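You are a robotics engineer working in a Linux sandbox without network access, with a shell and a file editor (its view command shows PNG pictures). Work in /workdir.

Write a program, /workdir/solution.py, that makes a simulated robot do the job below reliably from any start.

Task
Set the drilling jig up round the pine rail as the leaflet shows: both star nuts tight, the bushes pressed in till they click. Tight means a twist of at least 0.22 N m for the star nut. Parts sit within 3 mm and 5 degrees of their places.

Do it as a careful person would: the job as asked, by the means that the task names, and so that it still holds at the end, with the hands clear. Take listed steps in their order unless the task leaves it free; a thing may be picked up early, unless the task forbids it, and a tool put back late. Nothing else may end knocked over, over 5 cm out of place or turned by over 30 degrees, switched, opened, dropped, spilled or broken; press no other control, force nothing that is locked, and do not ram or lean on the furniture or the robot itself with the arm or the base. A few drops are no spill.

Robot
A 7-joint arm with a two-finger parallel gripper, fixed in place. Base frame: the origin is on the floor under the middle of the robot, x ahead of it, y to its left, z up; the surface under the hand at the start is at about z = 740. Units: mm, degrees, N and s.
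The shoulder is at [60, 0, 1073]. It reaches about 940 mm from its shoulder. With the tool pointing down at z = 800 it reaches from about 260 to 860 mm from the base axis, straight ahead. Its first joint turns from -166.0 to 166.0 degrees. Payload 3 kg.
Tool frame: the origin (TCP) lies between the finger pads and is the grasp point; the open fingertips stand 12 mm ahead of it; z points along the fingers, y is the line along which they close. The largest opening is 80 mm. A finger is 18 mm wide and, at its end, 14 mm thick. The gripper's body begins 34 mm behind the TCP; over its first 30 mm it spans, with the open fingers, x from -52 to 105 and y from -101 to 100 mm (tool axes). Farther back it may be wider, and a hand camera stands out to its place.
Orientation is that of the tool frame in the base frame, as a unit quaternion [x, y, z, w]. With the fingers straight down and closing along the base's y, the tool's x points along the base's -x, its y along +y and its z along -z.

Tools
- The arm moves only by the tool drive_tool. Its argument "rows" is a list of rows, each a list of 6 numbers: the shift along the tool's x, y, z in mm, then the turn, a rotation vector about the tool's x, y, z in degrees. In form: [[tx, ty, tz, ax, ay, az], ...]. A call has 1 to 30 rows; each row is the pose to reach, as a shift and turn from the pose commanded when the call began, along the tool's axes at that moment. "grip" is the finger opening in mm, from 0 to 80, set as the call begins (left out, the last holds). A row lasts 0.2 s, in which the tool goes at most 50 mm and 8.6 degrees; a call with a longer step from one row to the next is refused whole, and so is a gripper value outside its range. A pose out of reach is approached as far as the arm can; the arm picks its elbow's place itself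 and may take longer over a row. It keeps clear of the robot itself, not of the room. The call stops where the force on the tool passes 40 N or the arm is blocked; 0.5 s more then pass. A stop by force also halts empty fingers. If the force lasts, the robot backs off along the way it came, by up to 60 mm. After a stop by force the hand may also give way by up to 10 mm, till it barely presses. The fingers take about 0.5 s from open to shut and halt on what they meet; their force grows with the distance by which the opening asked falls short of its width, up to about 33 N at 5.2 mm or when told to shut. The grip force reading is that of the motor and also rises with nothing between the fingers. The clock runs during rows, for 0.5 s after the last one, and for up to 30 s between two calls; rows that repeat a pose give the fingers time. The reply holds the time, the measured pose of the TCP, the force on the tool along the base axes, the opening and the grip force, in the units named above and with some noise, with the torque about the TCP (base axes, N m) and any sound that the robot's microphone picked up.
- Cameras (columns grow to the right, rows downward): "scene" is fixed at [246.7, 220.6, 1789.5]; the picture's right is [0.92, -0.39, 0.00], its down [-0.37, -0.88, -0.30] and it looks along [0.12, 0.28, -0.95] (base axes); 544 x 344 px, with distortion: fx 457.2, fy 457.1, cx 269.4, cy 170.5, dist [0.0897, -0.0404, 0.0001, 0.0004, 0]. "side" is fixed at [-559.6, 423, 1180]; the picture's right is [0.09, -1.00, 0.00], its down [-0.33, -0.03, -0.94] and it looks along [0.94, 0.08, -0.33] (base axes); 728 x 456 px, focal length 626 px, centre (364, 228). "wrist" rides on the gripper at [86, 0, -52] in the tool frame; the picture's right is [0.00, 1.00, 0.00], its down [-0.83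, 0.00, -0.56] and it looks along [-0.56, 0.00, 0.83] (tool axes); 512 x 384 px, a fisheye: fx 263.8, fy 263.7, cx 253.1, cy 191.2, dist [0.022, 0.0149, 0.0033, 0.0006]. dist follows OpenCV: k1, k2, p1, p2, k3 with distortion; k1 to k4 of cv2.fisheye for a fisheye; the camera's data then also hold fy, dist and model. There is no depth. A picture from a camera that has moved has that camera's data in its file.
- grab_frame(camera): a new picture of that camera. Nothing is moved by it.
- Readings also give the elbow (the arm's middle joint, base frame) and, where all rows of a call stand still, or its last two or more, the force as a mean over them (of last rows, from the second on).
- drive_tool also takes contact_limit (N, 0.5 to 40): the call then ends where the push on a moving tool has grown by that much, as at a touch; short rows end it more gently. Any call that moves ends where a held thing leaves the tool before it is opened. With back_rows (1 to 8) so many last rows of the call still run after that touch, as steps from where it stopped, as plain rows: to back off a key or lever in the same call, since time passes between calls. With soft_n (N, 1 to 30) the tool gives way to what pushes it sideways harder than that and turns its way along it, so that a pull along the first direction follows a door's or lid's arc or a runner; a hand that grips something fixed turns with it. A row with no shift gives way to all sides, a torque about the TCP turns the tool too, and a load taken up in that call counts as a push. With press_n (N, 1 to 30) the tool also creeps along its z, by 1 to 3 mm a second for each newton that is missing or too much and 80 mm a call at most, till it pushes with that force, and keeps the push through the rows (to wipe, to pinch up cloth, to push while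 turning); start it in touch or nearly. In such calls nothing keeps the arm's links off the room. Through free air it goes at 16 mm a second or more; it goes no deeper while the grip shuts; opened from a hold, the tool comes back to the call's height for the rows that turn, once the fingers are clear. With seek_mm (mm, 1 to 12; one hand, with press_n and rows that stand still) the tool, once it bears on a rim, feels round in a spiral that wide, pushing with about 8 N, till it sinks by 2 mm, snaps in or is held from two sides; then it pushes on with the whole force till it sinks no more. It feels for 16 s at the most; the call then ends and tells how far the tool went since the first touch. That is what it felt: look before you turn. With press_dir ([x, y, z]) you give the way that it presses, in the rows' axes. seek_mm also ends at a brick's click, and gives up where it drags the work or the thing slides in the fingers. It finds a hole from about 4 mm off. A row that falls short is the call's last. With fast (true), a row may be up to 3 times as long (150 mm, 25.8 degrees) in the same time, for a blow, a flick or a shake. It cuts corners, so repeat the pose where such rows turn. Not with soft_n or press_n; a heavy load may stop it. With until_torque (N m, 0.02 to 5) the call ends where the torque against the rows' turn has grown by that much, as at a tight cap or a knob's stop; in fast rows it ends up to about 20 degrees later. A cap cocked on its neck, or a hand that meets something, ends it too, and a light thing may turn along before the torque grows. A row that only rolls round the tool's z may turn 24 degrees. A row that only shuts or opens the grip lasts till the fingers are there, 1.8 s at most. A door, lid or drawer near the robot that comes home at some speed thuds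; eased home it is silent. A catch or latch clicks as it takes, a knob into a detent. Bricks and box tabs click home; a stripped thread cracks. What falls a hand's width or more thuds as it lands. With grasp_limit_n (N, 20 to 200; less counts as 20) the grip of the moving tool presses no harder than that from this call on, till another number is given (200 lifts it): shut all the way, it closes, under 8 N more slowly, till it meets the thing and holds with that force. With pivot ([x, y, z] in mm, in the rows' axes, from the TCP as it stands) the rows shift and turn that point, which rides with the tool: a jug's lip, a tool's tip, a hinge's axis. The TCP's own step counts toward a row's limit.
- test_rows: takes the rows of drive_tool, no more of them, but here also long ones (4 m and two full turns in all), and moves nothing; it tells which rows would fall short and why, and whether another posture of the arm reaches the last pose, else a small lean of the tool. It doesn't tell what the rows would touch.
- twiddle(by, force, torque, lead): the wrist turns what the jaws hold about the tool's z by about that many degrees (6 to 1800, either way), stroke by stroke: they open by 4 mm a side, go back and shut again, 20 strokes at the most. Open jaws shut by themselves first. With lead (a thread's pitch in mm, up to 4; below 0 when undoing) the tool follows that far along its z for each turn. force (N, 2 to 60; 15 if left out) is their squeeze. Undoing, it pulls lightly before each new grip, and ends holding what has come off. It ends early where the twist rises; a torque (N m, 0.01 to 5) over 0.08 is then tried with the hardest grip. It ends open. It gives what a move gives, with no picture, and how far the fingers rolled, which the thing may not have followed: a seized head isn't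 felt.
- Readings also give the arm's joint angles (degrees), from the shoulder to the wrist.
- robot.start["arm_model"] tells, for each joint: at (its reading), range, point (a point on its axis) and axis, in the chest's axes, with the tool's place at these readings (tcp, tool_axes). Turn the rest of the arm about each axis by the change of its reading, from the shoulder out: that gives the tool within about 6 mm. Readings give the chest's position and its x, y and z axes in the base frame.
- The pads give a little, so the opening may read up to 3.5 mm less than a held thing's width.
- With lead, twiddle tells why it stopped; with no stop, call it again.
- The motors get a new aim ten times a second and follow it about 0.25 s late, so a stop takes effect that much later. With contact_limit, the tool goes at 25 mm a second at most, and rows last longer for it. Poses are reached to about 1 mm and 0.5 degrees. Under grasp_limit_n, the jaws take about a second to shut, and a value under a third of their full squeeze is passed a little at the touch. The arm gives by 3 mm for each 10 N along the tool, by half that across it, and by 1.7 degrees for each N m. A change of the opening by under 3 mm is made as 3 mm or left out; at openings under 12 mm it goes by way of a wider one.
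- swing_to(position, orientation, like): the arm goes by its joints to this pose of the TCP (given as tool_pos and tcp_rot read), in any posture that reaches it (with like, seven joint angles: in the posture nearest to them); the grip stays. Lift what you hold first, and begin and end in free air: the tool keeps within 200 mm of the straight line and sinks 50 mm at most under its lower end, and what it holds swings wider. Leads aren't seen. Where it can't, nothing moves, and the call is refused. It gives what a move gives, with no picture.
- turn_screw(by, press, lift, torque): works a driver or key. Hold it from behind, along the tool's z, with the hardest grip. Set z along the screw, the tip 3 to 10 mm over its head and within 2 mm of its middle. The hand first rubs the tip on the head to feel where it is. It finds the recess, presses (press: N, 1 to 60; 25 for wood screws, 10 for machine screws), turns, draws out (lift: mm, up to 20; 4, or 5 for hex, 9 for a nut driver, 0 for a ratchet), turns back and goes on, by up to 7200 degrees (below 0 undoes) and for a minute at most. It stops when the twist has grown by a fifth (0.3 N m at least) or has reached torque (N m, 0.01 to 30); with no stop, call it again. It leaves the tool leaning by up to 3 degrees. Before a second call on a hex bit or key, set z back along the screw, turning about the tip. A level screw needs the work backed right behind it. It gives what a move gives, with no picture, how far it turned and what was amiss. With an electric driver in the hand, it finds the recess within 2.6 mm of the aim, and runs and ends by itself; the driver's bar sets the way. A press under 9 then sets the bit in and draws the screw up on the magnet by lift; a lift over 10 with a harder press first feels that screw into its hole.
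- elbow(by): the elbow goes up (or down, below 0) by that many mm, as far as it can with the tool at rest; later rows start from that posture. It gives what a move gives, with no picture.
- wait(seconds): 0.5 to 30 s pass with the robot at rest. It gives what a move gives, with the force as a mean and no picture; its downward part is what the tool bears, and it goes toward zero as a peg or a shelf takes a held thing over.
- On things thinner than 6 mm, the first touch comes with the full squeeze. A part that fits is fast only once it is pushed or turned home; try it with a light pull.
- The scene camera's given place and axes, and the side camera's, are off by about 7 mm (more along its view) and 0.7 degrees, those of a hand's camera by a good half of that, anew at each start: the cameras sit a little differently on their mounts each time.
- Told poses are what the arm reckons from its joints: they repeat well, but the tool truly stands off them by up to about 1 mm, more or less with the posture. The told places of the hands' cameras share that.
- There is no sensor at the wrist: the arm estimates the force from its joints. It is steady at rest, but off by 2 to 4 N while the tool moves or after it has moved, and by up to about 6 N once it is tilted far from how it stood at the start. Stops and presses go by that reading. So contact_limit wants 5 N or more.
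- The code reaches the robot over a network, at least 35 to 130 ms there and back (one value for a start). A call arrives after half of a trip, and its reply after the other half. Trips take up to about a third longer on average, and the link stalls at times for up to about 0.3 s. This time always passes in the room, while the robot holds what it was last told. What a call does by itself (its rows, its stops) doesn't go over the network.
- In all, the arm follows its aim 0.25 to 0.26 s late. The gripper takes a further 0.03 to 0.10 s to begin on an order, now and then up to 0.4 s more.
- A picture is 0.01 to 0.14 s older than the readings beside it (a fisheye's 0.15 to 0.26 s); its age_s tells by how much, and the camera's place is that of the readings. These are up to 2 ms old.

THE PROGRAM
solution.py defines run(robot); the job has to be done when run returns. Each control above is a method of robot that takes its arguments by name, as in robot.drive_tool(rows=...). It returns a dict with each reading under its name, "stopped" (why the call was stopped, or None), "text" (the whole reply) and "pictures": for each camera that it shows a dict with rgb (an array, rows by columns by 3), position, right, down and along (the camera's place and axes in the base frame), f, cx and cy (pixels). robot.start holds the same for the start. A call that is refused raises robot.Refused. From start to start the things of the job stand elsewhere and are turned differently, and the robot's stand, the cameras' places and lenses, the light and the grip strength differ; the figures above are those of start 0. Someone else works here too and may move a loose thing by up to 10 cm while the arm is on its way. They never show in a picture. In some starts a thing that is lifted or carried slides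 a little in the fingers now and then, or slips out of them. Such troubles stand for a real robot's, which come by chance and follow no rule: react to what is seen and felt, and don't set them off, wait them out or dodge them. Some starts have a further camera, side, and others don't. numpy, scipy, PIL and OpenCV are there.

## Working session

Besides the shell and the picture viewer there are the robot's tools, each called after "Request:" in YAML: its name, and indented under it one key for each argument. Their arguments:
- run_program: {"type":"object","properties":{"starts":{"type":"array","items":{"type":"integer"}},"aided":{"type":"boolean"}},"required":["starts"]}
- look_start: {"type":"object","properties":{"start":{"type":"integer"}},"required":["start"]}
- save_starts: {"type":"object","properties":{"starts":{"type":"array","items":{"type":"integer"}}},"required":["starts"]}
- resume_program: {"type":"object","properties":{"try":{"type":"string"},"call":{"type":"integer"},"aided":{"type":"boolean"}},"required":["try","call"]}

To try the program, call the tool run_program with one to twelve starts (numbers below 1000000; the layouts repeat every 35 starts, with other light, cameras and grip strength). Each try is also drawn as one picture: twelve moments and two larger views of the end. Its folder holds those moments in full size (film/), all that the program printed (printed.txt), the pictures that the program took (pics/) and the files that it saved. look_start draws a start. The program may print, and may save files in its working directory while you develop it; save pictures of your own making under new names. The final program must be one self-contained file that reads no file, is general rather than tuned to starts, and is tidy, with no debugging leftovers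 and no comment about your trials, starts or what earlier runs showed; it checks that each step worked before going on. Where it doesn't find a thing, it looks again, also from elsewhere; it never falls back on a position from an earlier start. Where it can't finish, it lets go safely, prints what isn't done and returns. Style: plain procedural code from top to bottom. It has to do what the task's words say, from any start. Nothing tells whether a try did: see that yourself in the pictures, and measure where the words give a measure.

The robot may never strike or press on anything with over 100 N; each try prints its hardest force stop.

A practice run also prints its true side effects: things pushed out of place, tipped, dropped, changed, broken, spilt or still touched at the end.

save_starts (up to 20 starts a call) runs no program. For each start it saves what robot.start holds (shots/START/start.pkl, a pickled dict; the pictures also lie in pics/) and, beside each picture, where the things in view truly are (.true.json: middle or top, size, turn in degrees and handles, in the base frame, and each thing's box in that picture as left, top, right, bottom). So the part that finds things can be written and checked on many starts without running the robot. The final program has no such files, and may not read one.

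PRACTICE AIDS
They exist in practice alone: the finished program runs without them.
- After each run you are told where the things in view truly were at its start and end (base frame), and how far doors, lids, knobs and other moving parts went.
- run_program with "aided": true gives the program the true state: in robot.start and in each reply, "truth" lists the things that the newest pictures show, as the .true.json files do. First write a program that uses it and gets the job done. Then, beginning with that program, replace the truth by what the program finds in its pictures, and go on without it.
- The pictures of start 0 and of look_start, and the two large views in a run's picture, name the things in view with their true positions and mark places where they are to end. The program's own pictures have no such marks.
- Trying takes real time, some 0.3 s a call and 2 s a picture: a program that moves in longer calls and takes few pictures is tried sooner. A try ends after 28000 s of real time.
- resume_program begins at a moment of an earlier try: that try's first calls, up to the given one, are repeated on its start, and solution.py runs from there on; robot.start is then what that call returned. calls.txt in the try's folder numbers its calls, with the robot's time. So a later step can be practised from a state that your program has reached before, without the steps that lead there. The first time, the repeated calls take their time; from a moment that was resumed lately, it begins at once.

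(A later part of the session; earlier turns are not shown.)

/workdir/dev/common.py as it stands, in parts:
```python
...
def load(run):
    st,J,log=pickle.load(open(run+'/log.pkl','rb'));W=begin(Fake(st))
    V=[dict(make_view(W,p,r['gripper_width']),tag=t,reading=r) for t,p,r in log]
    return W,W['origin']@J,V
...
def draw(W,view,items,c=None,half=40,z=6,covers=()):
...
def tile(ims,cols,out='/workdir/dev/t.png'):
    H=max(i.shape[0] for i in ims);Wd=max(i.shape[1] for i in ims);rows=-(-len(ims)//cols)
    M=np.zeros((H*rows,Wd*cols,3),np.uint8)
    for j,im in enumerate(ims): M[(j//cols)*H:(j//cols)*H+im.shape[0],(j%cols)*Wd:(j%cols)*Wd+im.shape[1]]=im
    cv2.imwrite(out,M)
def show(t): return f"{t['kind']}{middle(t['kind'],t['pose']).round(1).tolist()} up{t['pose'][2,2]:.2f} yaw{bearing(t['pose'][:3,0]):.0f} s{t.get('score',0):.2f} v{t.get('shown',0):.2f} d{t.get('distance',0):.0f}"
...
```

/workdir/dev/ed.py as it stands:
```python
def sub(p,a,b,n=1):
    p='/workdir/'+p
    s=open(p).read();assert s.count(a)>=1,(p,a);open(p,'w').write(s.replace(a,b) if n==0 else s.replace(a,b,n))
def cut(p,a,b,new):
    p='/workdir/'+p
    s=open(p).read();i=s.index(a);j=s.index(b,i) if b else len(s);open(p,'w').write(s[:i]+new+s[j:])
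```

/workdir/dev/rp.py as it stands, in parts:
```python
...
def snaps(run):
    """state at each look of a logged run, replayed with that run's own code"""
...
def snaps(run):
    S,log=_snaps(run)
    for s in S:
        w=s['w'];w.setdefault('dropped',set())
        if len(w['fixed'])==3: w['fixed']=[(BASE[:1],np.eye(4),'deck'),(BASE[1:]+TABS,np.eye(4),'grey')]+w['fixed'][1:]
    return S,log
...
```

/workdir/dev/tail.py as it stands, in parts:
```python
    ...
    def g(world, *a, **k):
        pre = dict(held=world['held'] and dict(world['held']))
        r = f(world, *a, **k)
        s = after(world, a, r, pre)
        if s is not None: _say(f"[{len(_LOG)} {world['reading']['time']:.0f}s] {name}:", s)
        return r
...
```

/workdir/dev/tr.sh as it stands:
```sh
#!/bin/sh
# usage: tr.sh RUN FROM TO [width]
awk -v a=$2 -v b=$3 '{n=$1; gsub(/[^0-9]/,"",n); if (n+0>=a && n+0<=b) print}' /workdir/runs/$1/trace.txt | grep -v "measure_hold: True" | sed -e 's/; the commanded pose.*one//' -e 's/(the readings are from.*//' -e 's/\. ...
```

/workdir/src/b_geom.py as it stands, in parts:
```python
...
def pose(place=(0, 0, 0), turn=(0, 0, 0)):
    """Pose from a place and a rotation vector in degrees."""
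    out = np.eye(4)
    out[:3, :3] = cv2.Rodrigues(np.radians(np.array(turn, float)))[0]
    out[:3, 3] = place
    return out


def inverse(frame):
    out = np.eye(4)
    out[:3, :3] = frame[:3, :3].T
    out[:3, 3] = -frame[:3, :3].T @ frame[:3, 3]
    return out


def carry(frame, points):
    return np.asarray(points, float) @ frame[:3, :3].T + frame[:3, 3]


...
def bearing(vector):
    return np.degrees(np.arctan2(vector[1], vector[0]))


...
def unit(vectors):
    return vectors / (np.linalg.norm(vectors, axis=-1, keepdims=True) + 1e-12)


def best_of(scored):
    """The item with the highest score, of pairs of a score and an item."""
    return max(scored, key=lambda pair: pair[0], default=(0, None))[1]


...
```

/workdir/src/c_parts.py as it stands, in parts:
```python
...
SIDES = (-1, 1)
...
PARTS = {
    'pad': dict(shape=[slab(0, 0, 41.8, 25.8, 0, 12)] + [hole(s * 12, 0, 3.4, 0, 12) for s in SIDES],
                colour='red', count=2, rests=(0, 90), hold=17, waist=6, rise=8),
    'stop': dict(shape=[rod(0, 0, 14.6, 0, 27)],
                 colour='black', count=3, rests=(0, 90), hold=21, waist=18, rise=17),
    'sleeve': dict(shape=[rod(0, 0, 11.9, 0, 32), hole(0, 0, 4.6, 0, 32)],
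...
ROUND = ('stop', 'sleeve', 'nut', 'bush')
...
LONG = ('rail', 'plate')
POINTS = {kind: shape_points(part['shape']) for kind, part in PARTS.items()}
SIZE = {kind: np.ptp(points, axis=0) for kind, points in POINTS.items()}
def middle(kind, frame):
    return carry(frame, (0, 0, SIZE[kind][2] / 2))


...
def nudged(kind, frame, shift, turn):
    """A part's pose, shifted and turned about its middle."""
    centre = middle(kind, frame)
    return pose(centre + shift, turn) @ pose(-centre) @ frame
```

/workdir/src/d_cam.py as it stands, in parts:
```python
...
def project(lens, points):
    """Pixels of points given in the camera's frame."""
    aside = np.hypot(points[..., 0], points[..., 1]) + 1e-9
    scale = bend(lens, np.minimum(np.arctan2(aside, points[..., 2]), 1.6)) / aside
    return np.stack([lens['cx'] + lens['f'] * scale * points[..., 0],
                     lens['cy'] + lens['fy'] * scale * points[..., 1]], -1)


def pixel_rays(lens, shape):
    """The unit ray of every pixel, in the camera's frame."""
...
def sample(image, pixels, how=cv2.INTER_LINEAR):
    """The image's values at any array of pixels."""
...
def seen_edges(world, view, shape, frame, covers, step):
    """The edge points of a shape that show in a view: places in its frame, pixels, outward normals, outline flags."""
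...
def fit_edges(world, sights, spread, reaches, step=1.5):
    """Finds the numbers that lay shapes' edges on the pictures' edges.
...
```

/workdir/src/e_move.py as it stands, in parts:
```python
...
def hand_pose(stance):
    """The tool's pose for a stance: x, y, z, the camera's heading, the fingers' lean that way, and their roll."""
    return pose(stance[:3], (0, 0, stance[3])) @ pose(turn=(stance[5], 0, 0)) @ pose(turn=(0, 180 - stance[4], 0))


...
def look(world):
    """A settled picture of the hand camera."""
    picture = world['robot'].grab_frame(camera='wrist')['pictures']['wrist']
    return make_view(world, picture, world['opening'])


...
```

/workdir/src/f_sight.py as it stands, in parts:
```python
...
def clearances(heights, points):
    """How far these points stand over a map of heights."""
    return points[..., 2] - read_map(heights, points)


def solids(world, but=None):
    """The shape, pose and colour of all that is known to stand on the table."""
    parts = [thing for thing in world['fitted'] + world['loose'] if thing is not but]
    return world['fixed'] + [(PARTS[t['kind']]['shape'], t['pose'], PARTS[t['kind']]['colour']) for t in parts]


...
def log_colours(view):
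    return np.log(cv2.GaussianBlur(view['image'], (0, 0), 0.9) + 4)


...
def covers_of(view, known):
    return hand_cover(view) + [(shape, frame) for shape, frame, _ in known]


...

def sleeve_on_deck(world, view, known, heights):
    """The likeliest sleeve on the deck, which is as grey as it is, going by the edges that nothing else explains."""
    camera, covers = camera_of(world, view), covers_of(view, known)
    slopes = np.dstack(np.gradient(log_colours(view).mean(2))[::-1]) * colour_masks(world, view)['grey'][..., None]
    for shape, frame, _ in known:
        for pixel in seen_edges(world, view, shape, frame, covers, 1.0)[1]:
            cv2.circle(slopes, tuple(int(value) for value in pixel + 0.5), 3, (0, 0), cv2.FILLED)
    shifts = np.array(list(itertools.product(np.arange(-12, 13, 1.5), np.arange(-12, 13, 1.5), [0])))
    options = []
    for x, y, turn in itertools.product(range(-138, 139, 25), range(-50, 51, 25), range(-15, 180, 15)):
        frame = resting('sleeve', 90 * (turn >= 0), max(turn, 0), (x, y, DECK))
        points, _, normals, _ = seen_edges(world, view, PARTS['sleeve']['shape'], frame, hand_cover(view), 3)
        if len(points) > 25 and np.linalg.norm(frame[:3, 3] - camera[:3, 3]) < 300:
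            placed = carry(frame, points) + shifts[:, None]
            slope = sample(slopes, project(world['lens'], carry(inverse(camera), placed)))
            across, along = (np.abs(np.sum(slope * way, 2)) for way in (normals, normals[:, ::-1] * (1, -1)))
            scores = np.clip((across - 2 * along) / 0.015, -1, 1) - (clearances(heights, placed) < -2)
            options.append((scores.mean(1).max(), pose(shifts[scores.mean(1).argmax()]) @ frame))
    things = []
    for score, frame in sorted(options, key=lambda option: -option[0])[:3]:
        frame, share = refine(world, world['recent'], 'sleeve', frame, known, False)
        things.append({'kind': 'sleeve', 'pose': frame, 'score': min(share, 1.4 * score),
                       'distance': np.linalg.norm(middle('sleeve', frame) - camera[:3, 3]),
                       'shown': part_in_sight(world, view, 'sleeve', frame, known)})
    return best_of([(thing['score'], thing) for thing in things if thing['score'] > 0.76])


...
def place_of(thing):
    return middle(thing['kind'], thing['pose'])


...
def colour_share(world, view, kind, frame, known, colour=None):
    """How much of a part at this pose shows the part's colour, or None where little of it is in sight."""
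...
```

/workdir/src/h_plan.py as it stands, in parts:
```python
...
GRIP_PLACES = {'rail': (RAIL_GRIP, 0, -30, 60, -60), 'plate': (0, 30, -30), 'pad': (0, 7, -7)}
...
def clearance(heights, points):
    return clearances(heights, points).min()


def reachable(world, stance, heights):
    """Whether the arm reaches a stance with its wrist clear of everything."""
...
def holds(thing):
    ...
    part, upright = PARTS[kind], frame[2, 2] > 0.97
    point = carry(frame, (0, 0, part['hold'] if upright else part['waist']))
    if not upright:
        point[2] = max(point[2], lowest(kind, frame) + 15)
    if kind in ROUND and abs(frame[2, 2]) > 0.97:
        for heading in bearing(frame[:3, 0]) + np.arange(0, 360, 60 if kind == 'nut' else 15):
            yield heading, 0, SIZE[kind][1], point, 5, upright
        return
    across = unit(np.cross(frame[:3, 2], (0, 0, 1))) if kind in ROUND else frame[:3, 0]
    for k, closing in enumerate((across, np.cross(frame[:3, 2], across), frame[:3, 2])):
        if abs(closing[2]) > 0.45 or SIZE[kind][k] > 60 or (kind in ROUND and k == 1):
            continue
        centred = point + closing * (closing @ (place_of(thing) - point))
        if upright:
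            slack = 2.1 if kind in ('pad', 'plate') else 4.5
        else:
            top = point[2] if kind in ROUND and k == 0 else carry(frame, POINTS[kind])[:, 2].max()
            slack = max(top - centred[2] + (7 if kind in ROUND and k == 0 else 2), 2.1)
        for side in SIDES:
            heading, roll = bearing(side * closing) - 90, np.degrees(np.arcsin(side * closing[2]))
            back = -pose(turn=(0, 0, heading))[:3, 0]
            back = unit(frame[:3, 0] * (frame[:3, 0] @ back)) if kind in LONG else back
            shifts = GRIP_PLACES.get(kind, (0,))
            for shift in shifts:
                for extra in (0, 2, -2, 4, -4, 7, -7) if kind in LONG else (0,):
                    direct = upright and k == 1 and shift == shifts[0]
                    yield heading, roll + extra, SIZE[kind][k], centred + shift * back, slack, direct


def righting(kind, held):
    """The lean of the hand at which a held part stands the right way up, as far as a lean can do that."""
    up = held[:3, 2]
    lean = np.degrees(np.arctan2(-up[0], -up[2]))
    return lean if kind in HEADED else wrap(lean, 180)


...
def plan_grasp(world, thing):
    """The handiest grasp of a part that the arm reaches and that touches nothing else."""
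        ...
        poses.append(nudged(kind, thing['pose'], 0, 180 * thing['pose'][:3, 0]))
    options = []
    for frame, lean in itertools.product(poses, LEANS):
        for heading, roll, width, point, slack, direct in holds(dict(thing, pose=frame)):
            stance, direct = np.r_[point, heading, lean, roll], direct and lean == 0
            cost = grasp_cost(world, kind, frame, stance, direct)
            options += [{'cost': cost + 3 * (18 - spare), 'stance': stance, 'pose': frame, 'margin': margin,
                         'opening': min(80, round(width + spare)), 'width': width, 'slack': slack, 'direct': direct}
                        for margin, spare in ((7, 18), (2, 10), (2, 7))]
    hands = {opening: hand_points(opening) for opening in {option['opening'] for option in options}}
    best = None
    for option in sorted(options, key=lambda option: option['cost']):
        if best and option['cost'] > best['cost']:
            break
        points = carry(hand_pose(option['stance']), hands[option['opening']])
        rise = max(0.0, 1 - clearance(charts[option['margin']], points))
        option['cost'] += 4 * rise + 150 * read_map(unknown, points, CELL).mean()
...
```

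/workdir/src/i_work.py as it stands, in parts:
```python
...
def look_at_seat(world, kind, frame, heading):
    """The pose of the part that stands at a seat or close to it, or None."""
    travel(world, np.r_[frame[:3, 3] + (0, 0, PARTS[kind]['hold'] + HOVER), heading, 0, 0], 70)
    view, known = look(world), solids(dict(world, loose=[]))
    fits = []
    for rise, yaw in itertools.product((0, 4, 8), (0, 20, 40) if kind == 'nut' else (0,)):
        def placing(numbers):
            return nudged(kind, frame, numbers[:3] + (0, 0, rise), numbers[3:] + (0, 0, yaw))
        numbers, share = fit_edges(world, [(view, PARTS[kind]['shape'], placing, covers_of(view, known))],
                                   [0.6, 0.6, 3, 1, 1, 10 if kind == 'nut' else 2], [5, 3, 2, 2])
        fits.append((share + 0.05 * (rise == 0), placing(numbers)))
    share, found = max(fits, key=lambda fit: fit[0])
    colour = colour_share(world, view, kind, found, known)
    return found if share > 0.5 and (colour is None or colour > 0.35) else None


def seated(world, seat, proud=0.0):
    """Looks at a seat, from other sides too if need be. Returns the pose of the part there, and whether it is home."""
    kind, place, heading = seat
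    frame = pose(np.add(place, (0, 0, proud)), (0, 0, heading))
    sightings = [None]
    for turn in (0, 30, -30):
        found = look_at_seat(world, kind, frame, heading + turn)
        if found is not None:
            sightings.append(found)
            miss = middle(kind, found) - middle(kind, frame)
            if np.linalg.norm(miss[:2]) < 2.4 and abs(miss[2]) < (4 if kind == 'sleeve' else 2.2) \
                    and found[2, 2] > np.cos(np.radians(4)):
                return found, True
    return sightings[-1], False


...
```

View /workdir/dev/t.png

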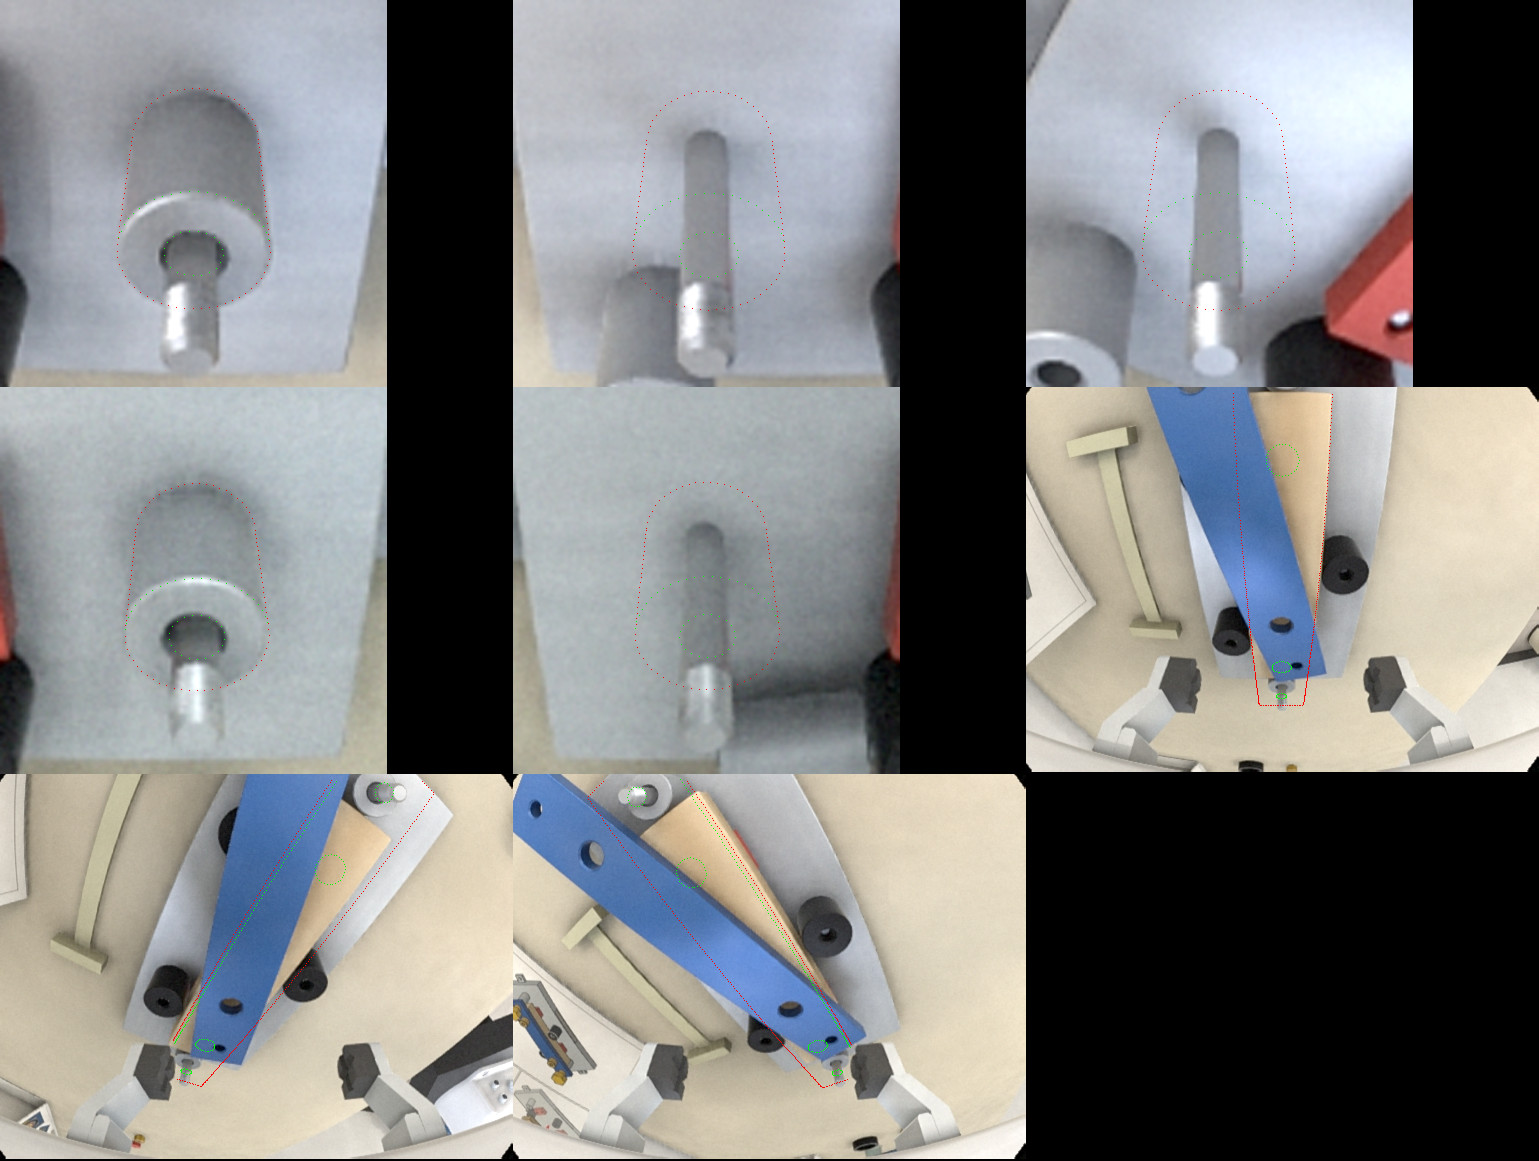

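```bash
cd /workdir && cat > dev/mkseat.py <<'E'
exec(open('/workdir/dev/rp.py').read())
D=[]
for p in sorted(glob.glob('/workdir/runs/*/snaps.pkl')):
    r=os.path.dirname(p)
    if not any(k in r for k in ('024_','025_','026_','029_','033_')): continue
    S,log=snaps(r)
    for s in S:
        if 'look_at_seat' in s['fn'] or 'seated' in s['fn']:
            w={k:v for k,v in s['w'].items() if k not in('robot','bare','top','ours','rays','reading')}
            v=dict(s['view']);v['image']=v['image'].astype(np.uint8)
            D.append(dict(run=os.path.basename(r),i=s['i'],seat=s['seat'],w=w,view=v,fn=s['fn']))
pickle.dump(D,open('/workdir/dev/seats.pkl','wb'));print(len(D))
E
python3 dev/mkseat.py
cat > dev/q31.py <<'E'
exec(open('/workdir/dev/common.py').read())
D=pickle.load(open('/workdir/dev/seats.pkl','rb'));R={}
def crisp(world,view,kind,frame,known):
    _,pixels,normals,outline=seen_edges(world,view,PARTS[kind]['shape'],frame,covers_of(view,known),1.0)
    if len(pixels)<6: return 0,0,0
    lc=log_colours(view);gy,gx=np.gradient(lc,axis=(0,1))
    sx,sy=sample(gx,pixels),sample(gy,pixels)
    ac=np.linalg.norm(sx*normals[:,:1]+sy*normals[:,1:],axis=1);al=np.linalg.norm(sx*normals[:,1:]-sy*normals[:,:1],axis=1)
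    sc=np.clip((ac-2*al)/0.026,-1,1)
    return sc.mean(),sc[outline].mean(),(sc[~outline].mean() if (~outline).any() else 0)
def test(world,view,kind,frame):
    known=solids(dict(world,loose=[]));fits=[]
    for rise, yaw in itertools.product((0, 4, 8), (0, 20, 40) if kind == 'nut' else (0,)):
        def placing(numbers): return nudged(kind, frame, numbers[:3] + (0, 0, rise), numbers[3:] + (0, 0, yaw))
        numbers, share = fit_edges(world, [(view, PARTS[kind]['shape'], placing, covers_of(view, known))],[0.6, 0.6, 3, 1, 1, 10 if kind == 'nut' else 2], [5, 3, 2, 2])
        fits.append((share + 0.05 * (rise == 0), placing(numbers)))
    share, found = max(fits, key=lambda fit: fit[0])
    colour = colour_share(world, view, kind, found, known)
    miss=middle(kind,found)-middle(kind,frame)
    return (share,-1 if colour is None else colour,*crisp(world,view,kind,found,known),np.hypot(*miss[:2]),miss[2])
out=[]
for d in D:
    w=d['w'];v=d['view'];v['image']=v['image'].astype(np.float32)
    if d['run'] not in R: R={d['run']:pixel_rays(w['lens'],v['image'].shape)}
    w['rays']=R[d['run']];k,p,h=d['seat']
    out.append((k,d['run'],d['i'],test(w,v,k,pose(p,(0,0,h)))))
pickle.dump(out,open('/workdir/dev/q31.pkl','wb'))
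for k in PARTS:
    o=sorted([x for x in out if x[0]==k],key=lambda x:x[3][2]);print(k,len(o),'median',np.median([x[3] for x in o],axis=0).round(2))
    for x in o[:12]: print('   ',x[1],x[2],np.round(x[3],2))
E
python3 dev/q31.py
```

```text
373
pad 63 median [1.08 0.94 0.79 0.9  0.58 0.32 0.39]
    029_start67 53 [ 0.67  0.14 -0.47 -0.46 -0.48  0.32 -0.12]
    029_start67 55 [ 0.56  0.16 -0.46 -0.48 -0.42  0.15  0.71]
    029_start67 57 [ 0.39  0.14 -0.35 -0.32 -0.4   0.15  7.94]
    033_start39 39 [ 0.49  0.14 -0.35 -0.34 -0.38  0.05  0.37]
    033_start39 41 [ 0.5   0.31 -0.33 -0.31 -0.36  0.29  8.48]
    025_start22 50 [ 0.48  0.   -0.32 -0.17 -0.6   0.3  -0.49]
    029_start36 85 [ 0.23  0.   -0.31 -0.22 -0.43  0.11  4.04]
    033_start72 38 [ 0.66  0.   -0.3  -0.21 -0.5   0.09  0.69]
    033_start39 43 [ 0.39  0.11 -0.29 -0.47 -0.04  0.22  8.27]
    033_start72 42 [ 0.46  0.   -0.28 -0.21 -0.32  0.28 -0.15]
    029_start36 81 [ 0.42  0.   -0.27 -0.19 -0.42  0.16  0.33]
    033_start72 40 [ 0.43  0.   -0.26 -0.16 -0.39  0.19  1.16]
stop 76 median [1.08 0.96 0.92 1.   0.72 0.54 0.57]
    025_start22 333 [ 0.45  0.04 -0.52 -0.45 -0.68  0.07 -0.1 ]
    025_start22 370 [ 0.45  0.59 -0.24 -0.17 -0.5   0.11  8.65]
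    029_start58 128 [1.06 0.94 0.82 1.   0.37 0.56 0.29]
    029_start37 171 [1.07 0.95 0.83 1.   0.42 0.5  0.53]
    025_start28 129 [1.07 0.93 0.83 1.   0.42 0.64 0.31]
    033_start50 194 [1.08 0.95 0.84 1.   0.3  0.41 0.79]
    025_start23 150 [1.07 0.95 0.85 0.91 0.69 0.58 0.5 ]
    029_start68 114 [1.08 0.97 0.85 1.   0.48 0.85 0.56]
    033_start72 167 [1.08 0.97 0.85 1.   0.33 0.35 0.99]
    025_start23 211 [1.06 0.93 0.86 1.   0.52 0.42 0.24]
    033_start99 136 [1.08 0.98 0.86 1.   0.53 0.1  0.16]
    029_start62 210 [1.08 0.96 0.86 1.   0.54 0.2  0.44]
sleeve 52 median [ 0.97  0.99  0.52  0.34  0.81  0.27 -0.2 ]
    033_start43 206 [ 0.54  1.   -0.4  -0.33 -0.57  0.03  4.32]
    033_start72 234 [ 0.53  1.   -0.37 -0.29 -0.52  0.08 -1.18]
    033_start43 208 [ 0.55  1.   -0.36 -0.28 -0.53  0.29  0.38]
    033_start72 182 [ 0.42  1.   -0.35 -0.24 -0.55  0.08  0.2 ]
    033_start72 180 [ 0.43  1.   -0.34 -0.29 -0.43  0.02 -0.39]
    033_start72 184 [ 0.49  1.   -0.29 -0.16 -0.55  0.16  0.28]
    033_start39 205 [ 0.89  0.99  0.15 -0.05  0.51  0.18 -0.7 ]
    029_start64 224 [ 0.98  0.99  0.33  0.08  0.82  0.37 -0.19]
    033_start39 188 [0.94 0.97 0.35 0.12 0.76 0.5  0.1 ]
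    025_start23 241 [ 0.78  1.    0.35  0.05  0.86  0.1  -0.89]
    029_start64 209 [ 0.94  0.98  0.35  0.1   0.8   0.2  -0.29]
    033_start50 226 [ 0.86  0.98  0.37  0.07  0.91  0.12 -0.64]
rail 25 median [ 1.05  0.98  0.92  0.92  0.    0.62 -0.07]
    033_start99 216 [ 0.57  0.15 -0.44 -0.37 -0.62  0.65 -0.93]
    033_start99 218 [ 0.61  0.14 -0.4  -0.35 -0.56  0.25  5.47]
    033_start99 214 [ 0.53  0.12 -0.29 -0.29  0.    0.25  0.22]
    029_start57 145 [ 1.05  0.98  0.9   0.9   0.    0.22 -0.29]
    029_start36 255 [ 1.05  0.98  0.91  0.91  0.    1.2  -0.13]
    029_start65 148 [1.05 0.98 0.91 0.91 0.   0.62 0.11]
    033_start72 250 [1.05 0.99 0.91 0.91 0.   0.35 0.07]
    025_start23 257 [1.05 0.98 0.92 0.92 0.   0.53 0.09]
    029_start58 180 [1.05 0.96 0.92 0.92 0.   0.82 0.09]
    033_start39 263 [1.05 0.97 0.92 0.92 0.   1.01 0.02]
    033_start61 322 [ 1.05  0.98  0.92  0.92  0.    0.39 -0.68]
    029_start67 200 [1.05 0.91 0.92 0.92 0.   0.54 0.14]
plate 25 median [ 1.06  0.95  0.96  0.97  0.92  0.51 -0.  ]
    033_start61 337 [ 0.5   0.49 -0.18 -0.18 -0.19  0.08 -0.26]
    033_start61 339 [ 0.52  0.47 -0.17 -0.11 -0.23  0.62 -0.78]
    033_start39 280 [ 0.56  0.05 -0.11  0.18 -0.37  0.39 -2.63]
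    033_start61 335 [ 0.59  0.51 -0.    0.09 -0.45  0.18  4.93]
    033_start39 278 [ 0.78 -1.    0.09  0.35 -0.14  0.72 -3.94]
    033_start39 276 [ 0.82  0.05  0.35  0.5  -0.29  0.17  3.14]
    033_start39 303 [1.09 0.95 0.95 0.96 0.91 0.47 0.09]
    025_start28 290 [1.08 0.96 0.95 0.96 0.91 0.4  0.09]
    024_start20 191 [1.09 0.96 0.96 0.97 0.91 0.54 0.5 ]
    033_start43 239 [1.07 0.95 0.96 0.98 0.86 0.92 0.07]
    029_start37 233 [ 1.06  0.96  0.96  0.96  0.94  0.42 -0.84]
    033_start72 265 [1.09 0.95 0.96 0.98 0.89 0.63 0.29]
nut 50 median [ 1.07  0.95  0.86  0.95  0.63  0.3  -0.16]
    033_start72 282 [ 0.52  0.   -0.5  -0.43 -0.68  0.11  9.82]
    029_start65 184 [ 0.62  0.   -0.38 -0.35 -0.48  0.44  9.4 ]
    029_start65 186 [ 0.65  0.1  -0.37 -0.3  -0.55  0.61  8.9 ]
    033_start72 350 [ 0.58  0.51 -0.36 -0.31 -0.48  0.2  -0.55]
    033_start39 397 [ 0.54  0.   -0.35 -0.3  -0.51  0.11 10.  ]
    033_start72 278 [ 0.54  0.   -0.35 -0.3  -0.46  0.26 -0.03]
    029_start65 188 [ 0.6   0.   -0.34 -0.24 -0.6   0.33 -0.68]
    033_start39 399 [ 0.47  0.   -0.34 -0.27 -0.52  0.24  9.43]
    033_start39 395 [ 0.48  0.   -0.29 -0.2  -0.52  0.14 -0.45]
    033_start72 280 [ 0.49  0.   -0.28 -0.21 -0.47  0.26 -0.67]
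    029_start37 316 [ 1.04  0.95  0.81  0.88  0.63  0.24 -0.49]
    029_start35 272 [ 1.06  0.94  0.82  0.91  0.58  0.5  -0.22]
bush 82 median [1.03 0.63 0.96 0.94 1.   0.47 0.68]
    033_start61 906 [ 0.62  0.   -0.55 -0.5  -0.69  0.32  6.87]
    033_start61 908 [ 0.47  0.   -0.39 -0.32 -0.6   0.19 -1.14]
    033_start61 902 [ 0.56  0.   -0.31 -0.21 -0.6   0.2  -0.4 ]
    033_start61 910 [ 0.53  0.   -0.26 -0.1  -0.72  0.46  0.11]
    033_start61 912 [ 0.61  0.   -0.25 -0.2  -0.41  0.04  0.06]
    033_start61 904 [ 0.54  0.   -0.24 -0.18 -0.42  0.39  7.75]
    026_start25 423 [ 0.52  0.53 -0.11  0.06 -0.62  0.38  8.48]
    026_start25 421 [ 0.53  0.53 -0.1   0.08 -0.63  0.24  8.52]
    033_start50 529 [ 1.01  0.68  0.89  0.83  1.    0.63 -0.85]
    029_start64 386 [ 1.01  0.68  0.89  0.84  1.    0.33 -0.69]
    029_start64 372 [1.04 0.68 0.91 0.88 1.   0.42 0.89]
    029_start58 289 [1.05 0.62 0.91 0.88 1.   0.34 1.89]
```

```bash
cd /workdir && python3 - <<'E'
exec(open('dev/ed.py').read())
sub('src/f_sight.py','''def sleeve_on_deck(''','''def crispness(slopes, pixels, normals):
    """For each edge point, from -1 to 1, how clearly an image with these slopes changes across it and not along it."""
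    slope = sample(slopes, pixels).reshape(pixels.shape[:-1] + (2, -1))
    across, along = (np.sqrt(np.mean(np.sum(slope * way[..., None], -2) ** 2, -1))
                     for way in (normals, normals[:, ::-1] * (1, -1)))
    return np.clip((across - 2 * along) / 0.015, -1, 1)


def sleeve_on_deck(''')
sub('src/f_sight.py','''            slope = sample(slopes, project(world['lens'], carry(inverse(camera), placed)))
            across, along = (np.abs(np.sum(slope * way, 2)) for way in (normals, normals[:, ::-1] * (1, -1)))
            scores = np.clip((across - 2 * along) / 0.015, -1, 1) - (clearances(heights, placed) < -2)
''','''            pixels = project(world['lens'], carry(inverse(camera), placed))
            scores = crispness(slopes, pixels, normals) - (clearances(heights, placed) < -2)
''')
cut('src/i_work.py','''    view, known = look(world), solids(dict(world, loose=[]))''','''def seated(''','''    view, known = look(world), solids(dict(world, loose=[]))
    shape, covers = PARTS[kind]['shape'], covers_of(view, known)
    fits = []
    for rise, yaw in itertools.product((0, 4, 8), (0, 20, 40) if kind == 'nut' else (0,)):
        def placing(numbers):
            return nudged(kind, frame, numbers[:3] + (0, 0, rise), numbers[3:] + (0, 0, yaw))
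        numbers, share = fit_edges(world, [(view, shape, placing, covers)],
                                   [0.6, 0.6, 3, 1, 1, 10 if kind == 'nut' else 2], [5, 3, 2, 2])
        fits.append((share + 0.05 * (rise == 0), placing(numbers)))
    found = best_of(fits)
    _, pixels, normals, _ = seen_edges(world, view, shape, found, covers, 1.0)
    slopes = np.dstack(np.gradient(log_colours(view), axis=(1, 0)))
    if len(pixels) < 20 or crispness(slopes, pixels, normals).mean() < (0 if kind == 'sleeve' else 0.45):
        return None
    colour = colour_share(world, view, kind, found, known)
    return found if colour is None or colour > 0.35 else None


''')
E
cat > dev/q32.py <<'E'
exec(open('/workdir/dev/common.py').read())
D=pickle.load(open('/workdir/dev/seats.pkl','rb'));R={};O=pickle.load(open('/workdir/dev/q31.pkl','rb'))
travel=lambda *a:None;C=[];c0=crispness
def crispness(*a):
    r=c0(*a);C.append(r.mean());return r
res={}
for d,o in zip(D,O):
    w=d['w'];v=d['view'];v['image']=v['image'].astype(np.float32)
    if d['run'] not in R: R={d['run']:pixel_rays(w['lens'],v['image'].shape)}
    w['rays']=R[d['run']];k,p,h=d['seat'];look=lambda w:v
    f=look_at_seat(w,k,pose(p,(0,0,h)),h);res.setdefault((k,f is not None),[]).append(round(C[-1],2))
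for k in sorted(res): print(k,len(res[k]),sorted(res[k])[:4] if k[1] else sorted(res[k])[-4:])
E
python3 dev/q32.py; dev/tr.sh 033_start61 480 1400 150 | grep -v "search: nut\|FAILED" | head -90
```

```text
('bush', False) 8 [np.float64(-0.25), np.float64(-0.24), np.float64(-0.11), np.float64(-0.1)]
('bush', True) 74 [np.float64(0.89), np.float64(0.89), np.float64(0.91), np.float64(0.91)]
('nut', False) 10 [np.float64(-0.34), np.float64(-0.34), np.float64(-0.29), np.float64(-0.28)]
('nut', True) 40 [np.float64(0.81), np.float64(0.82), np.float64(0.83), np.float64(0.84)]
('pad', False) 13 [np.float64(-0.28), np.float64(-0.27), np.float64(-0.26), np.float64(-0.25)]
('pad', True) 50 [np.float64(0.75), np.float64(0.76), np.float64(0.76), np.float64(0.76)]
('plate', False) 6 [np.float64(-0.11), np.float64(-0.0), np.float64(0.09), np.float64(0.35)]
('plate', True) 19 [np.float64(0.95), np.float64(0.95), np.float64(0.96), np.float64(0.96)]
('rail', False) 3 [np.float64(-0.44), np.float64(-0.4), np.float64(-0.29)]
('rail', True) 22 [np.float64(0.9), np.float64(0.91), np.float64(0.91), np.float64(0.91)]
('sleeve', False) 6 [np.float64(-0.36), np.float64(-0.35), np.float64(-0.34), np.float64(-0.29)]
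('sleeve', True) 46 [np.float64(0.15), np.float64(0.33), np.float64(0.35), np.float64(0.35)]
('stop', False) 2 [np.float64(-0.52), np.float64(-0.25)]
('stop', True) 74 [np.float64(0.82), np.float64(0.83), np.float64(0.83), np.float64(0.84)]
[543] pick_up: nut[4,48,32] up0.05 yaw165 s0.87 -> [7,55,37,-104,30,0] direct=False m2 cost 185
[549] put_down: [360,-120,84,43,-44,0]
[556] pick_up: nut[343,97,14] up1.00 yaw7 s0.98 -> [343,96,26,67,0,0] direct=True m7 cost 1
[560] insert: True off [-0,0,-0,-359,-0,-0]
[584] tighten: True [-113,0,83,-253,-0,0]
[588] seated: nut True [-0,-0,-0] tilt 0.2
[598] pick_up: nut[359,-120,15] up0.97 yaw-47 s0.70 -> [362,-117,26,6,0,0] direct=True m7 cost 3
[600] inject nut at [23,-3,133,-265,0,-0]
[615] pick_up: nut[23,-2,71] up1.00 yaw-146 s0.91 -> [23,-2,83,94,0,0] direct=True m7 cost 1
[619] insert: True off [-0,0,-0,0,0,0]
[644] tighten: True [113,0,83,-260,-0,0]
[648] seated: nut True [-0,-0,-0] tilt 0.6
[655] pick_up: bush[300,-74,11] up1.00 yaw0 s0.97 -> [299,-75,23,90,0,0] direct=True m7 cost 1
[656]    row 5: the held thing left the tool thud
[656] travel: SHORT of [-69,0,93,-180,0,-0] at [284,-72,150,-265,0,-0]
[658] insert: False LOST
[664] search: bush[274,111,11] up1.00 yaw0 s0.99; bush[192,-62,11] up0.00 yaw-87 s0.91
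[672] pick_up: bush[274,111,11] up1.00 yaw0 s0.99 -> [274,112,23,15,0,0] direct=True m7 cost 4
[690] insert: False off [0,0,12,-0,0,-0]
[694] put_down: [-239,120,82,-257,-4,-0]
[701] pick_up: bush[-239,119,11] up1.00 yaw103 s0.70 -> [-239,118,23,105,0,0] direct=True m7 cost 7
[718] insert: False off [0,1,11,0,-0,0]
[722] put_down: [-239,119,81,-257,-0,0]
[729] pick_up: bush[-240,120,12] up1.00 yaw103 s0.70 -> [-240,120,23,105,0,0] direct=True m7 cost 6
[746] insert: False off [0,-2,11,0,0,-0]
[750] put_down: [-240,119,82,-257,-3,-0]
[757] pick_up: bush[-240,119,11] up1.00 yaw103 s0.70 -> [-240,118,23,102,0,0] direct=True m7 cost 6
[774] insert: False off [0,-1,11,-0,-0,-0]
[778] put_down: [-239,120,85,-257,1,0]
[785] pick_up: bush[-240,120,11] up1.00 yaw103 s0.70 -> [-240,120,23,105,0,0] direct=True m7 cost 6
[802] insert: False off [-0,-2,10,0,0,0]
[806] put_down: [-241,119,80,-256,-2,0]
[813] pick_up: bush[-241,120,11] up1.00 yaw103 s0.70 -> [-241,119,23,105,0,0] direct=True m7 cost 7
[830] insert: False off [-0,-0,11,0,0,-0]
[834] put_down: [-239,119,86,-257,0,-0]
[841] pick_up: bush[-240,119,11] up1.00 yaw103 s0.70 -> [-240,119,23,105,0,0] direct=True m7 cost 7
[858] insert: False off [1,-1,10,0,0,0]
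[862] put_down: [-239,120,81,-256,-0,0]
[869] pick_up: bush[-240,120,11] up1.00 yaw103 s0.70 -> [-240,120,23,105,0,0] direct=True m7 cost 6
[886] insert: False off [0,0,11,0,0,0]
[890] put_down: [-240,119,83,-257,0,0]
[897] pick_up: bush[-240,120,11] up1.00 yaw103 s0.70 -> [-240,119,23,105,0,0] direct=True m7 cost 7
[898]    row 14: the held thing left the tool; the commanded pose is now the measured on thud
[898] travel: SHORT of [-69,0,93,-180,-0,0] at [-98,21,150,-192,-0,-0]
[900] insert: False LOST
[906] seated: bush False NONE
[912] seated: bush False NONE
[941] search: bush[193,-63,11] up0.00 yaw-88 s0.94
[948] pick_up: bush[193,-63,11] up0.00 yaw-88 s0.94 -> [192,-62,15,-268,0,0] direct=False m7 cost 181
[949]    row 4: the held thing left the tool 
[949] travel: SHORT of [380,-80,50,104,0,0] at [296,-71,48,-261,-0,0]
[951] put_down: [296,-71,107,-261,-0,0]
[979] search: bush[220,-59,11] up0.00 yaw-84 s0.95
[986] pick_up: bush[220,-59,11] up0.00 yaw-84 s0.95 -> [218,-58,15,-262,0,0] direct=False m7 cost 181
[990] put_down: [379,-80,73,-255,0,-0]
[1019] search: bush[380,-77,11] up0.00 yaw-75 s0.91
[1028] pick_up: bush[380,-77,11] up0.00 yaw-75 s0.91 -> [374,-78,16,14,30,0] direct=False m7 cost 126
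[1033] put_down: [300,-219,78,69,-45,0]
[1063] search: bush[299,-220,11] up1.00 yaw0 s0.94
[1070] pick_up: bush[299,-220,11] up1.00 yaw0 s0.94 -> [299,-220,23,75,0,0] direct=True m7 cost 0
[1071]    row 9: the held thing left the tool thud
[1071] travel: SHORT of [-69,-0,92,-180,-0,-0] at [182,-150,119,-251,-0,-0]
[1073] insert: False LOST
[1102] search: bush[220,-220,11] up-1.00 yaw0 s0.93
[1110] pick_up: bush[220,-220,11] up-1.00 yaw0 s0.93 -> [220,-219,16,75,-38,0] direct=False m7 cost 207
[1115] put_down: [200,-219,76,-132,32,0]
[1147] search: bush[201,-223,11] up0.00 yaw-49 s0.91
[1155] pick_up: bush[201,-223,11] up0.00 yaw-49 s0.91 -> [196,-225,15,41,0,0] direct=False m7 cost 184
[1159] put_down: [360,-100,75,-135,-0,-0]
[1187] search: bush[361,-107,11] up0.00 yaw135 s0.92
[1196] pick_up: bush[361,-107,11] up0.00 yaw135 s0.92 -> [365,-104,16,-135,30,0] direct=False m7 cost 141
[1202] put_down: [299,-219,79,69,-44,0]
[1231] search: bush[300,-220,11] up1.00 yaw0 s0.94
[1238] pick_up: bush[300,-220,11] up1.00 yaw0 s0.94 -> [299,-220,23,75,0,0] direct=True m7 cost 0
[1255] insert: False off [-0,1,10,0,0,0]
[1259] put_down: [-239,120,82,-256,-3,0]
[1287] search: bush[-239,119,11] up1.00 yaw0 s0.96
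[1296] pick_up: bush[-239,119,11] up1.00 yaw0 s0.96 -> [-239,119,23,195,0,0] direct=True m7 cost 5
[1313] insert: False off [0,0,11,0,0,-0]
[1317] put_down: [-239,119,83,-256,-0,-0]
[1345] search: bush[-239,119,11] up1.00 yaw0 s0.95
[1354] pick_up: bush[-239,119,11] up1.00 yaw0 s0.95 -> [-239,119,23,195,0,0] direct=True m7 cost 5
[1371] insert: False off [0,0,11,0,0,-0]
[1375] put_down: [-240,120,81,-256,-2,0]
```

```bash
cd /workdir && sed -i "s/< (0 if kind == 'sleeve' else 0.45)/< (-0.07 if kind == 'sleeve' else 0.45)/" src/i_work.py && dev/tr.sh 033_start59 200 260 170 | head -20; echo; dev/tr.sh 033_start99 200 260 170 | head; cat > dev/q33.py <<'E'
exec(open('/workdir/dev/rp.py').read())
ims=[]
for r,lo,hi,k in (('033_start59',225,245,'plate'),('033_start99',219,240,'rail')):
    S,log=snaps('/workdir/runs/'+r)
    SS=[(s,n) for s,n in zip(S,S[1:]) if lo<=s['i']<=hi][:3]
    for s,n in SS:
        T=[t for t in n['w']['loose'] if t['kind']==k];print(r,s['i'],s['fn'][:2],[show(t) for t in T])
        ims.append(draw(s['w'],s['view'],[(PARTS[k]['shape'],t['pose']) for t in T],None,0,1))
tile(ims,3)
E
python3 dev/q33.py
```

```text
[201] hook_in: [-0,0,9,0,-0,0] F[-0,0,-1] None
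[202] insert: True off [0,0,0,0,0,-0]
[206] seated: rail True [-0,0,-0] tilt 0.3
[213] pick_up: plate[81,123,19] up1.00 yaw179 s0.89 -> [51,123,27,-180,0,0] direct=False m7 cost 112
[217] put_down: [-380,-19,73,-232,0,-0]
[219] pick_up: plate[-0,123,19] up1.00 yaw179 s1.04 FAILED
[228] pick_up: plate[-361,-43,5] up1.00 yaw128 s0.70 -> [-411,20,13,-232,0,0] direct=True m7 cost 2
[230] inject plate at [52,-48,118,-180,-0,0]
[238] search: plate[84,-82,16] up0.82 yaw-172 s1.01
[238] make_room: False
[238] slide_free: False [41,-48,152,10,-14,0]
[240] search: plate[92,-80,5] up1.00 yaw-172 s0.85
[240] make_room: False
[242] slide_free: True [91,-82,81,79,-0,0]
[242] make_room: False
[242] slide_free: False [91,-82,81,79,-0,0]
[244] search: plate[77,-86,20] up0.99 yaw-172 s0.90
[246] pick_up: plate[77,-86,20] up0.99 yaw-172 s0.90 FAILED
[246] make_room: False
[246] slide_free: False [77,-87,89,-171,0,-6]

[201] seated: sleeve True [-0,-0,-0] tilt 1.2
[208] pick_up: rail[-241,-175,10] up1.00 yaw137 s1.00 -> [-218,-196,17,-222,0,0] direct=True m7 cost 10
[210] inject rail at [-6,-26,109,-160,0,0]
[218] seated: rail False NONE
[224] search: rail[-33,-35,39] up0.68 yaw64 s0.98
[224] make_room: False
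[224] slide_free: False [-9,-28,151,10,-14,-0]
[226] search: rail[-33,-35,39] up0.68 yaw64 s0.95
[226] make_room: False
[226] slide_free: False [-289,-132,242,89,-21,-0]
033_start59 227 ['measure_hold', 'pick_up'] []
033_start59 234 ['search', 'fetch'] ['plate[84.6, -83.0, 16.2] up0.82 yaw-172 s0.97 v1.00 d221']
033_start59 236 ['search', 'fetch'] ['plate[84.7, -82.8, 16.2] up0.82 yaw-172 s1.00 v1.00 d221']
033_start99 220 ['search', 'fetch'] ['rail[-33.5, -35.5, 39.0] up0.68 yaw64 s0.97 v1.00 d206']
033_start99 222 ['search', 'fetch'] ['rail[-33.7, -35.5, 39.0] up0.68 yaw64 s0.99 v0.92 d218']
033_start99 224 ['search', 'fetch'] []
```

View /workdir/dev/t.png

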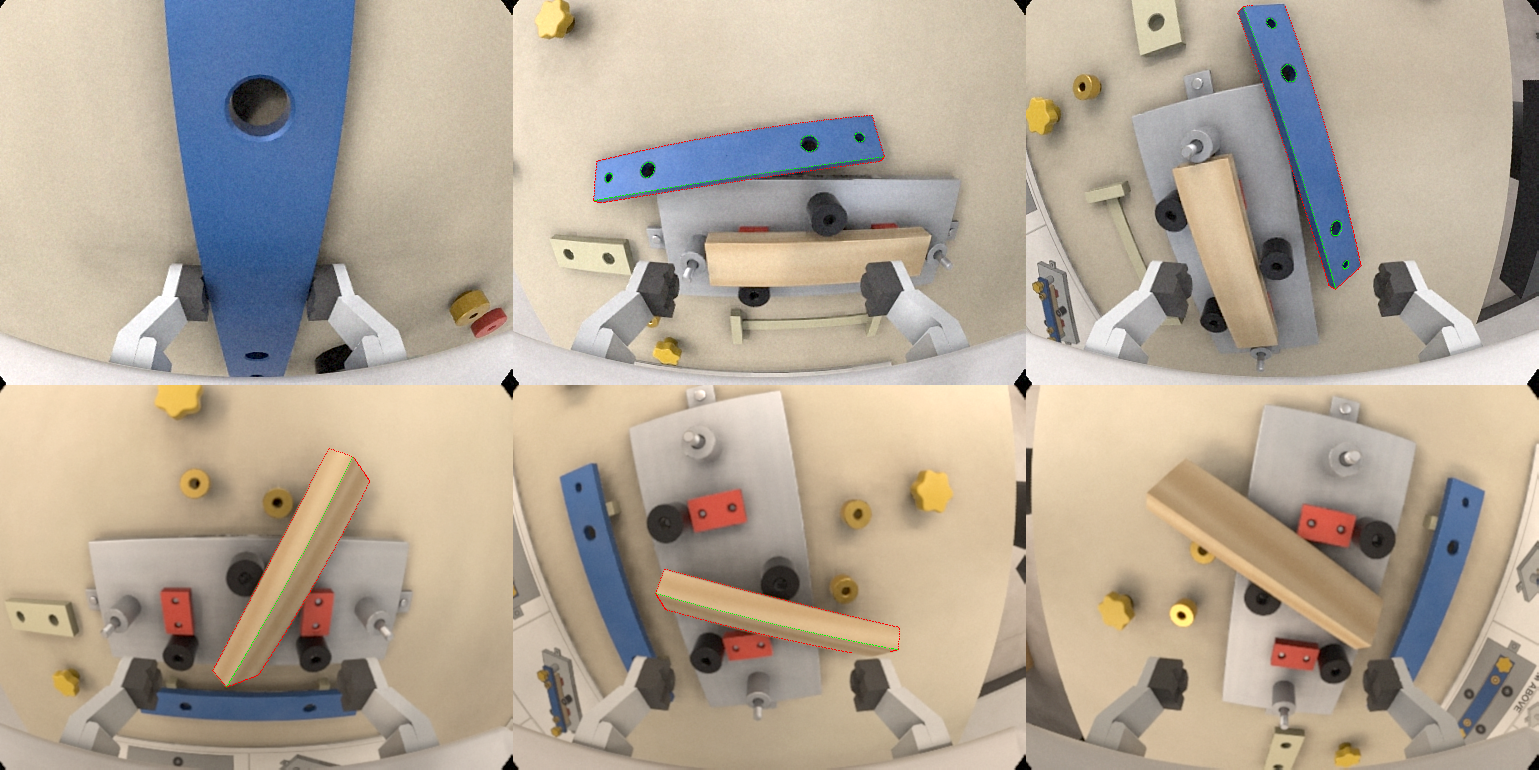

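```bash
cd /workdir && python3 - <<'E'
exec(open('dev/ed.py').read())
cut('src/h_plan.py','''    across = unit(np.cross(frame[:3, 2], (0, 0, 1))) if kind in ROUND else frame[:3, 0]''','''def righting(''','''    across = unit(np.cross(frame[:3, 2], (0, 0, 1))) if kind in ROUND else frame[:3, 0]
    askews = (0, 2, -2, 4, -4, 7, -7) * (kind in LONG) + (0, 12, -12, 18, -18, 24, -24) * (kind not in ROUND and not upright)
    for k, closing in enumerate((across, np.cross(frame[:3, 2], across), frame[:3, 2])):
        if SIZE[kind][k] > 60 or (kind in ROUND and k == 1):
            continue
        centred = point + closing * (closing @ (place_of(thing) - point))
        for side, askew in itertools.product(SIDES, askews or (0,)):
            heading, roll = bearing(side * closing) - 90, np.degrees(np.arcsin(side * closing[2])) + askew
            if abs(roll) > 27:
                continue
            if upright:
                slack = 2.1 if kind in ('pad', 'plate') else 4.5
            elif kind in LONG:
                dip = SIZE[kind][k] * abs(np.sin(np.radians(askew))) - SIZE[kind][3 - k] * np.cos(np.radians(askew))
                slack = 7 - dip / 2 - (centred[2] - place_of(thing)[2])
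            else:
                top = point[2] + 5 if kind in ROUND and k == 0 else carry(frame, POINTS[kind])[:, 2].max()
                slack = max(top - centred[2] + 2, 2.1)
            back = -pose(turn=(0, 0, heading))[:3, 0]
            back = unit(frame[:3, 0] * (frame[:3, 0] @ back)) if kind in LONG else back
            shifts = GRIP_PLACES.get(kind, (0,))
            for shift in shifts:
                direct = upright and k == 1 and shift == shifts[0]
                yield heading, roll, SIZE[kind][k], centred + shift * back, slack, direct


''')
sub('src/h_plan.py','''            options += [{'cost': cost + 3 * (18 - spare), 'stance\'''','''            options += [{'cost': cost + 3 * abs(18 - spare), 'stance\'''')
sub('src/h_plan.py','''((7, 18), (2, 10), (2, 7))]''','''((7, 18), (2, 10), (2, 7), (2, 35))]''')
sub('src/h_plan.py','''        if rise < option['slack'] and (not best or option['cost'] < best['cost']) \\
                and reachable(world, option['stance'], charts[7]):
''','''        if rise < option['slack'] and (not best or option['cost'] < best['cost']) \\
                and clearance(others, carry(hand_pose(option['stance']), hands[round(option['width'] + 7)])) > 0 \\
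                and reachable(world, option['stance'], charts[7]):
''')
E
cat > dev/q34.py <<'E'
exec(open('/workdir/dev/rp.py').read())
for r,i,k in (('033_start59',238,'plate'),('033_start99',224,'rail')):
    S,log=snaps('/workdir/runs/'+r)
    s=[s for s in S if s['i']==i][0];w=s['w']
    T=[t for t in w['loose'] if t['kind']==k];print(show(T[0]))
    t=time.time();g=plan_grasp(w,T[0]);print(g and {k:np.round(v,1).tolist() for k,v in g.items() if k!='pose'},time.time()-t)
E
python3 dev/q34.py
```

```text
plate[84.7, -82.8, 16.2] up0.82 yaw-172 s1.00 v1.00 d221
None 0.21436500549316406
rail[-33.7, -35.5, 39.0] up0.68 yaw64 s0.99 v0.92 d218
None 0.2927279472351074
```

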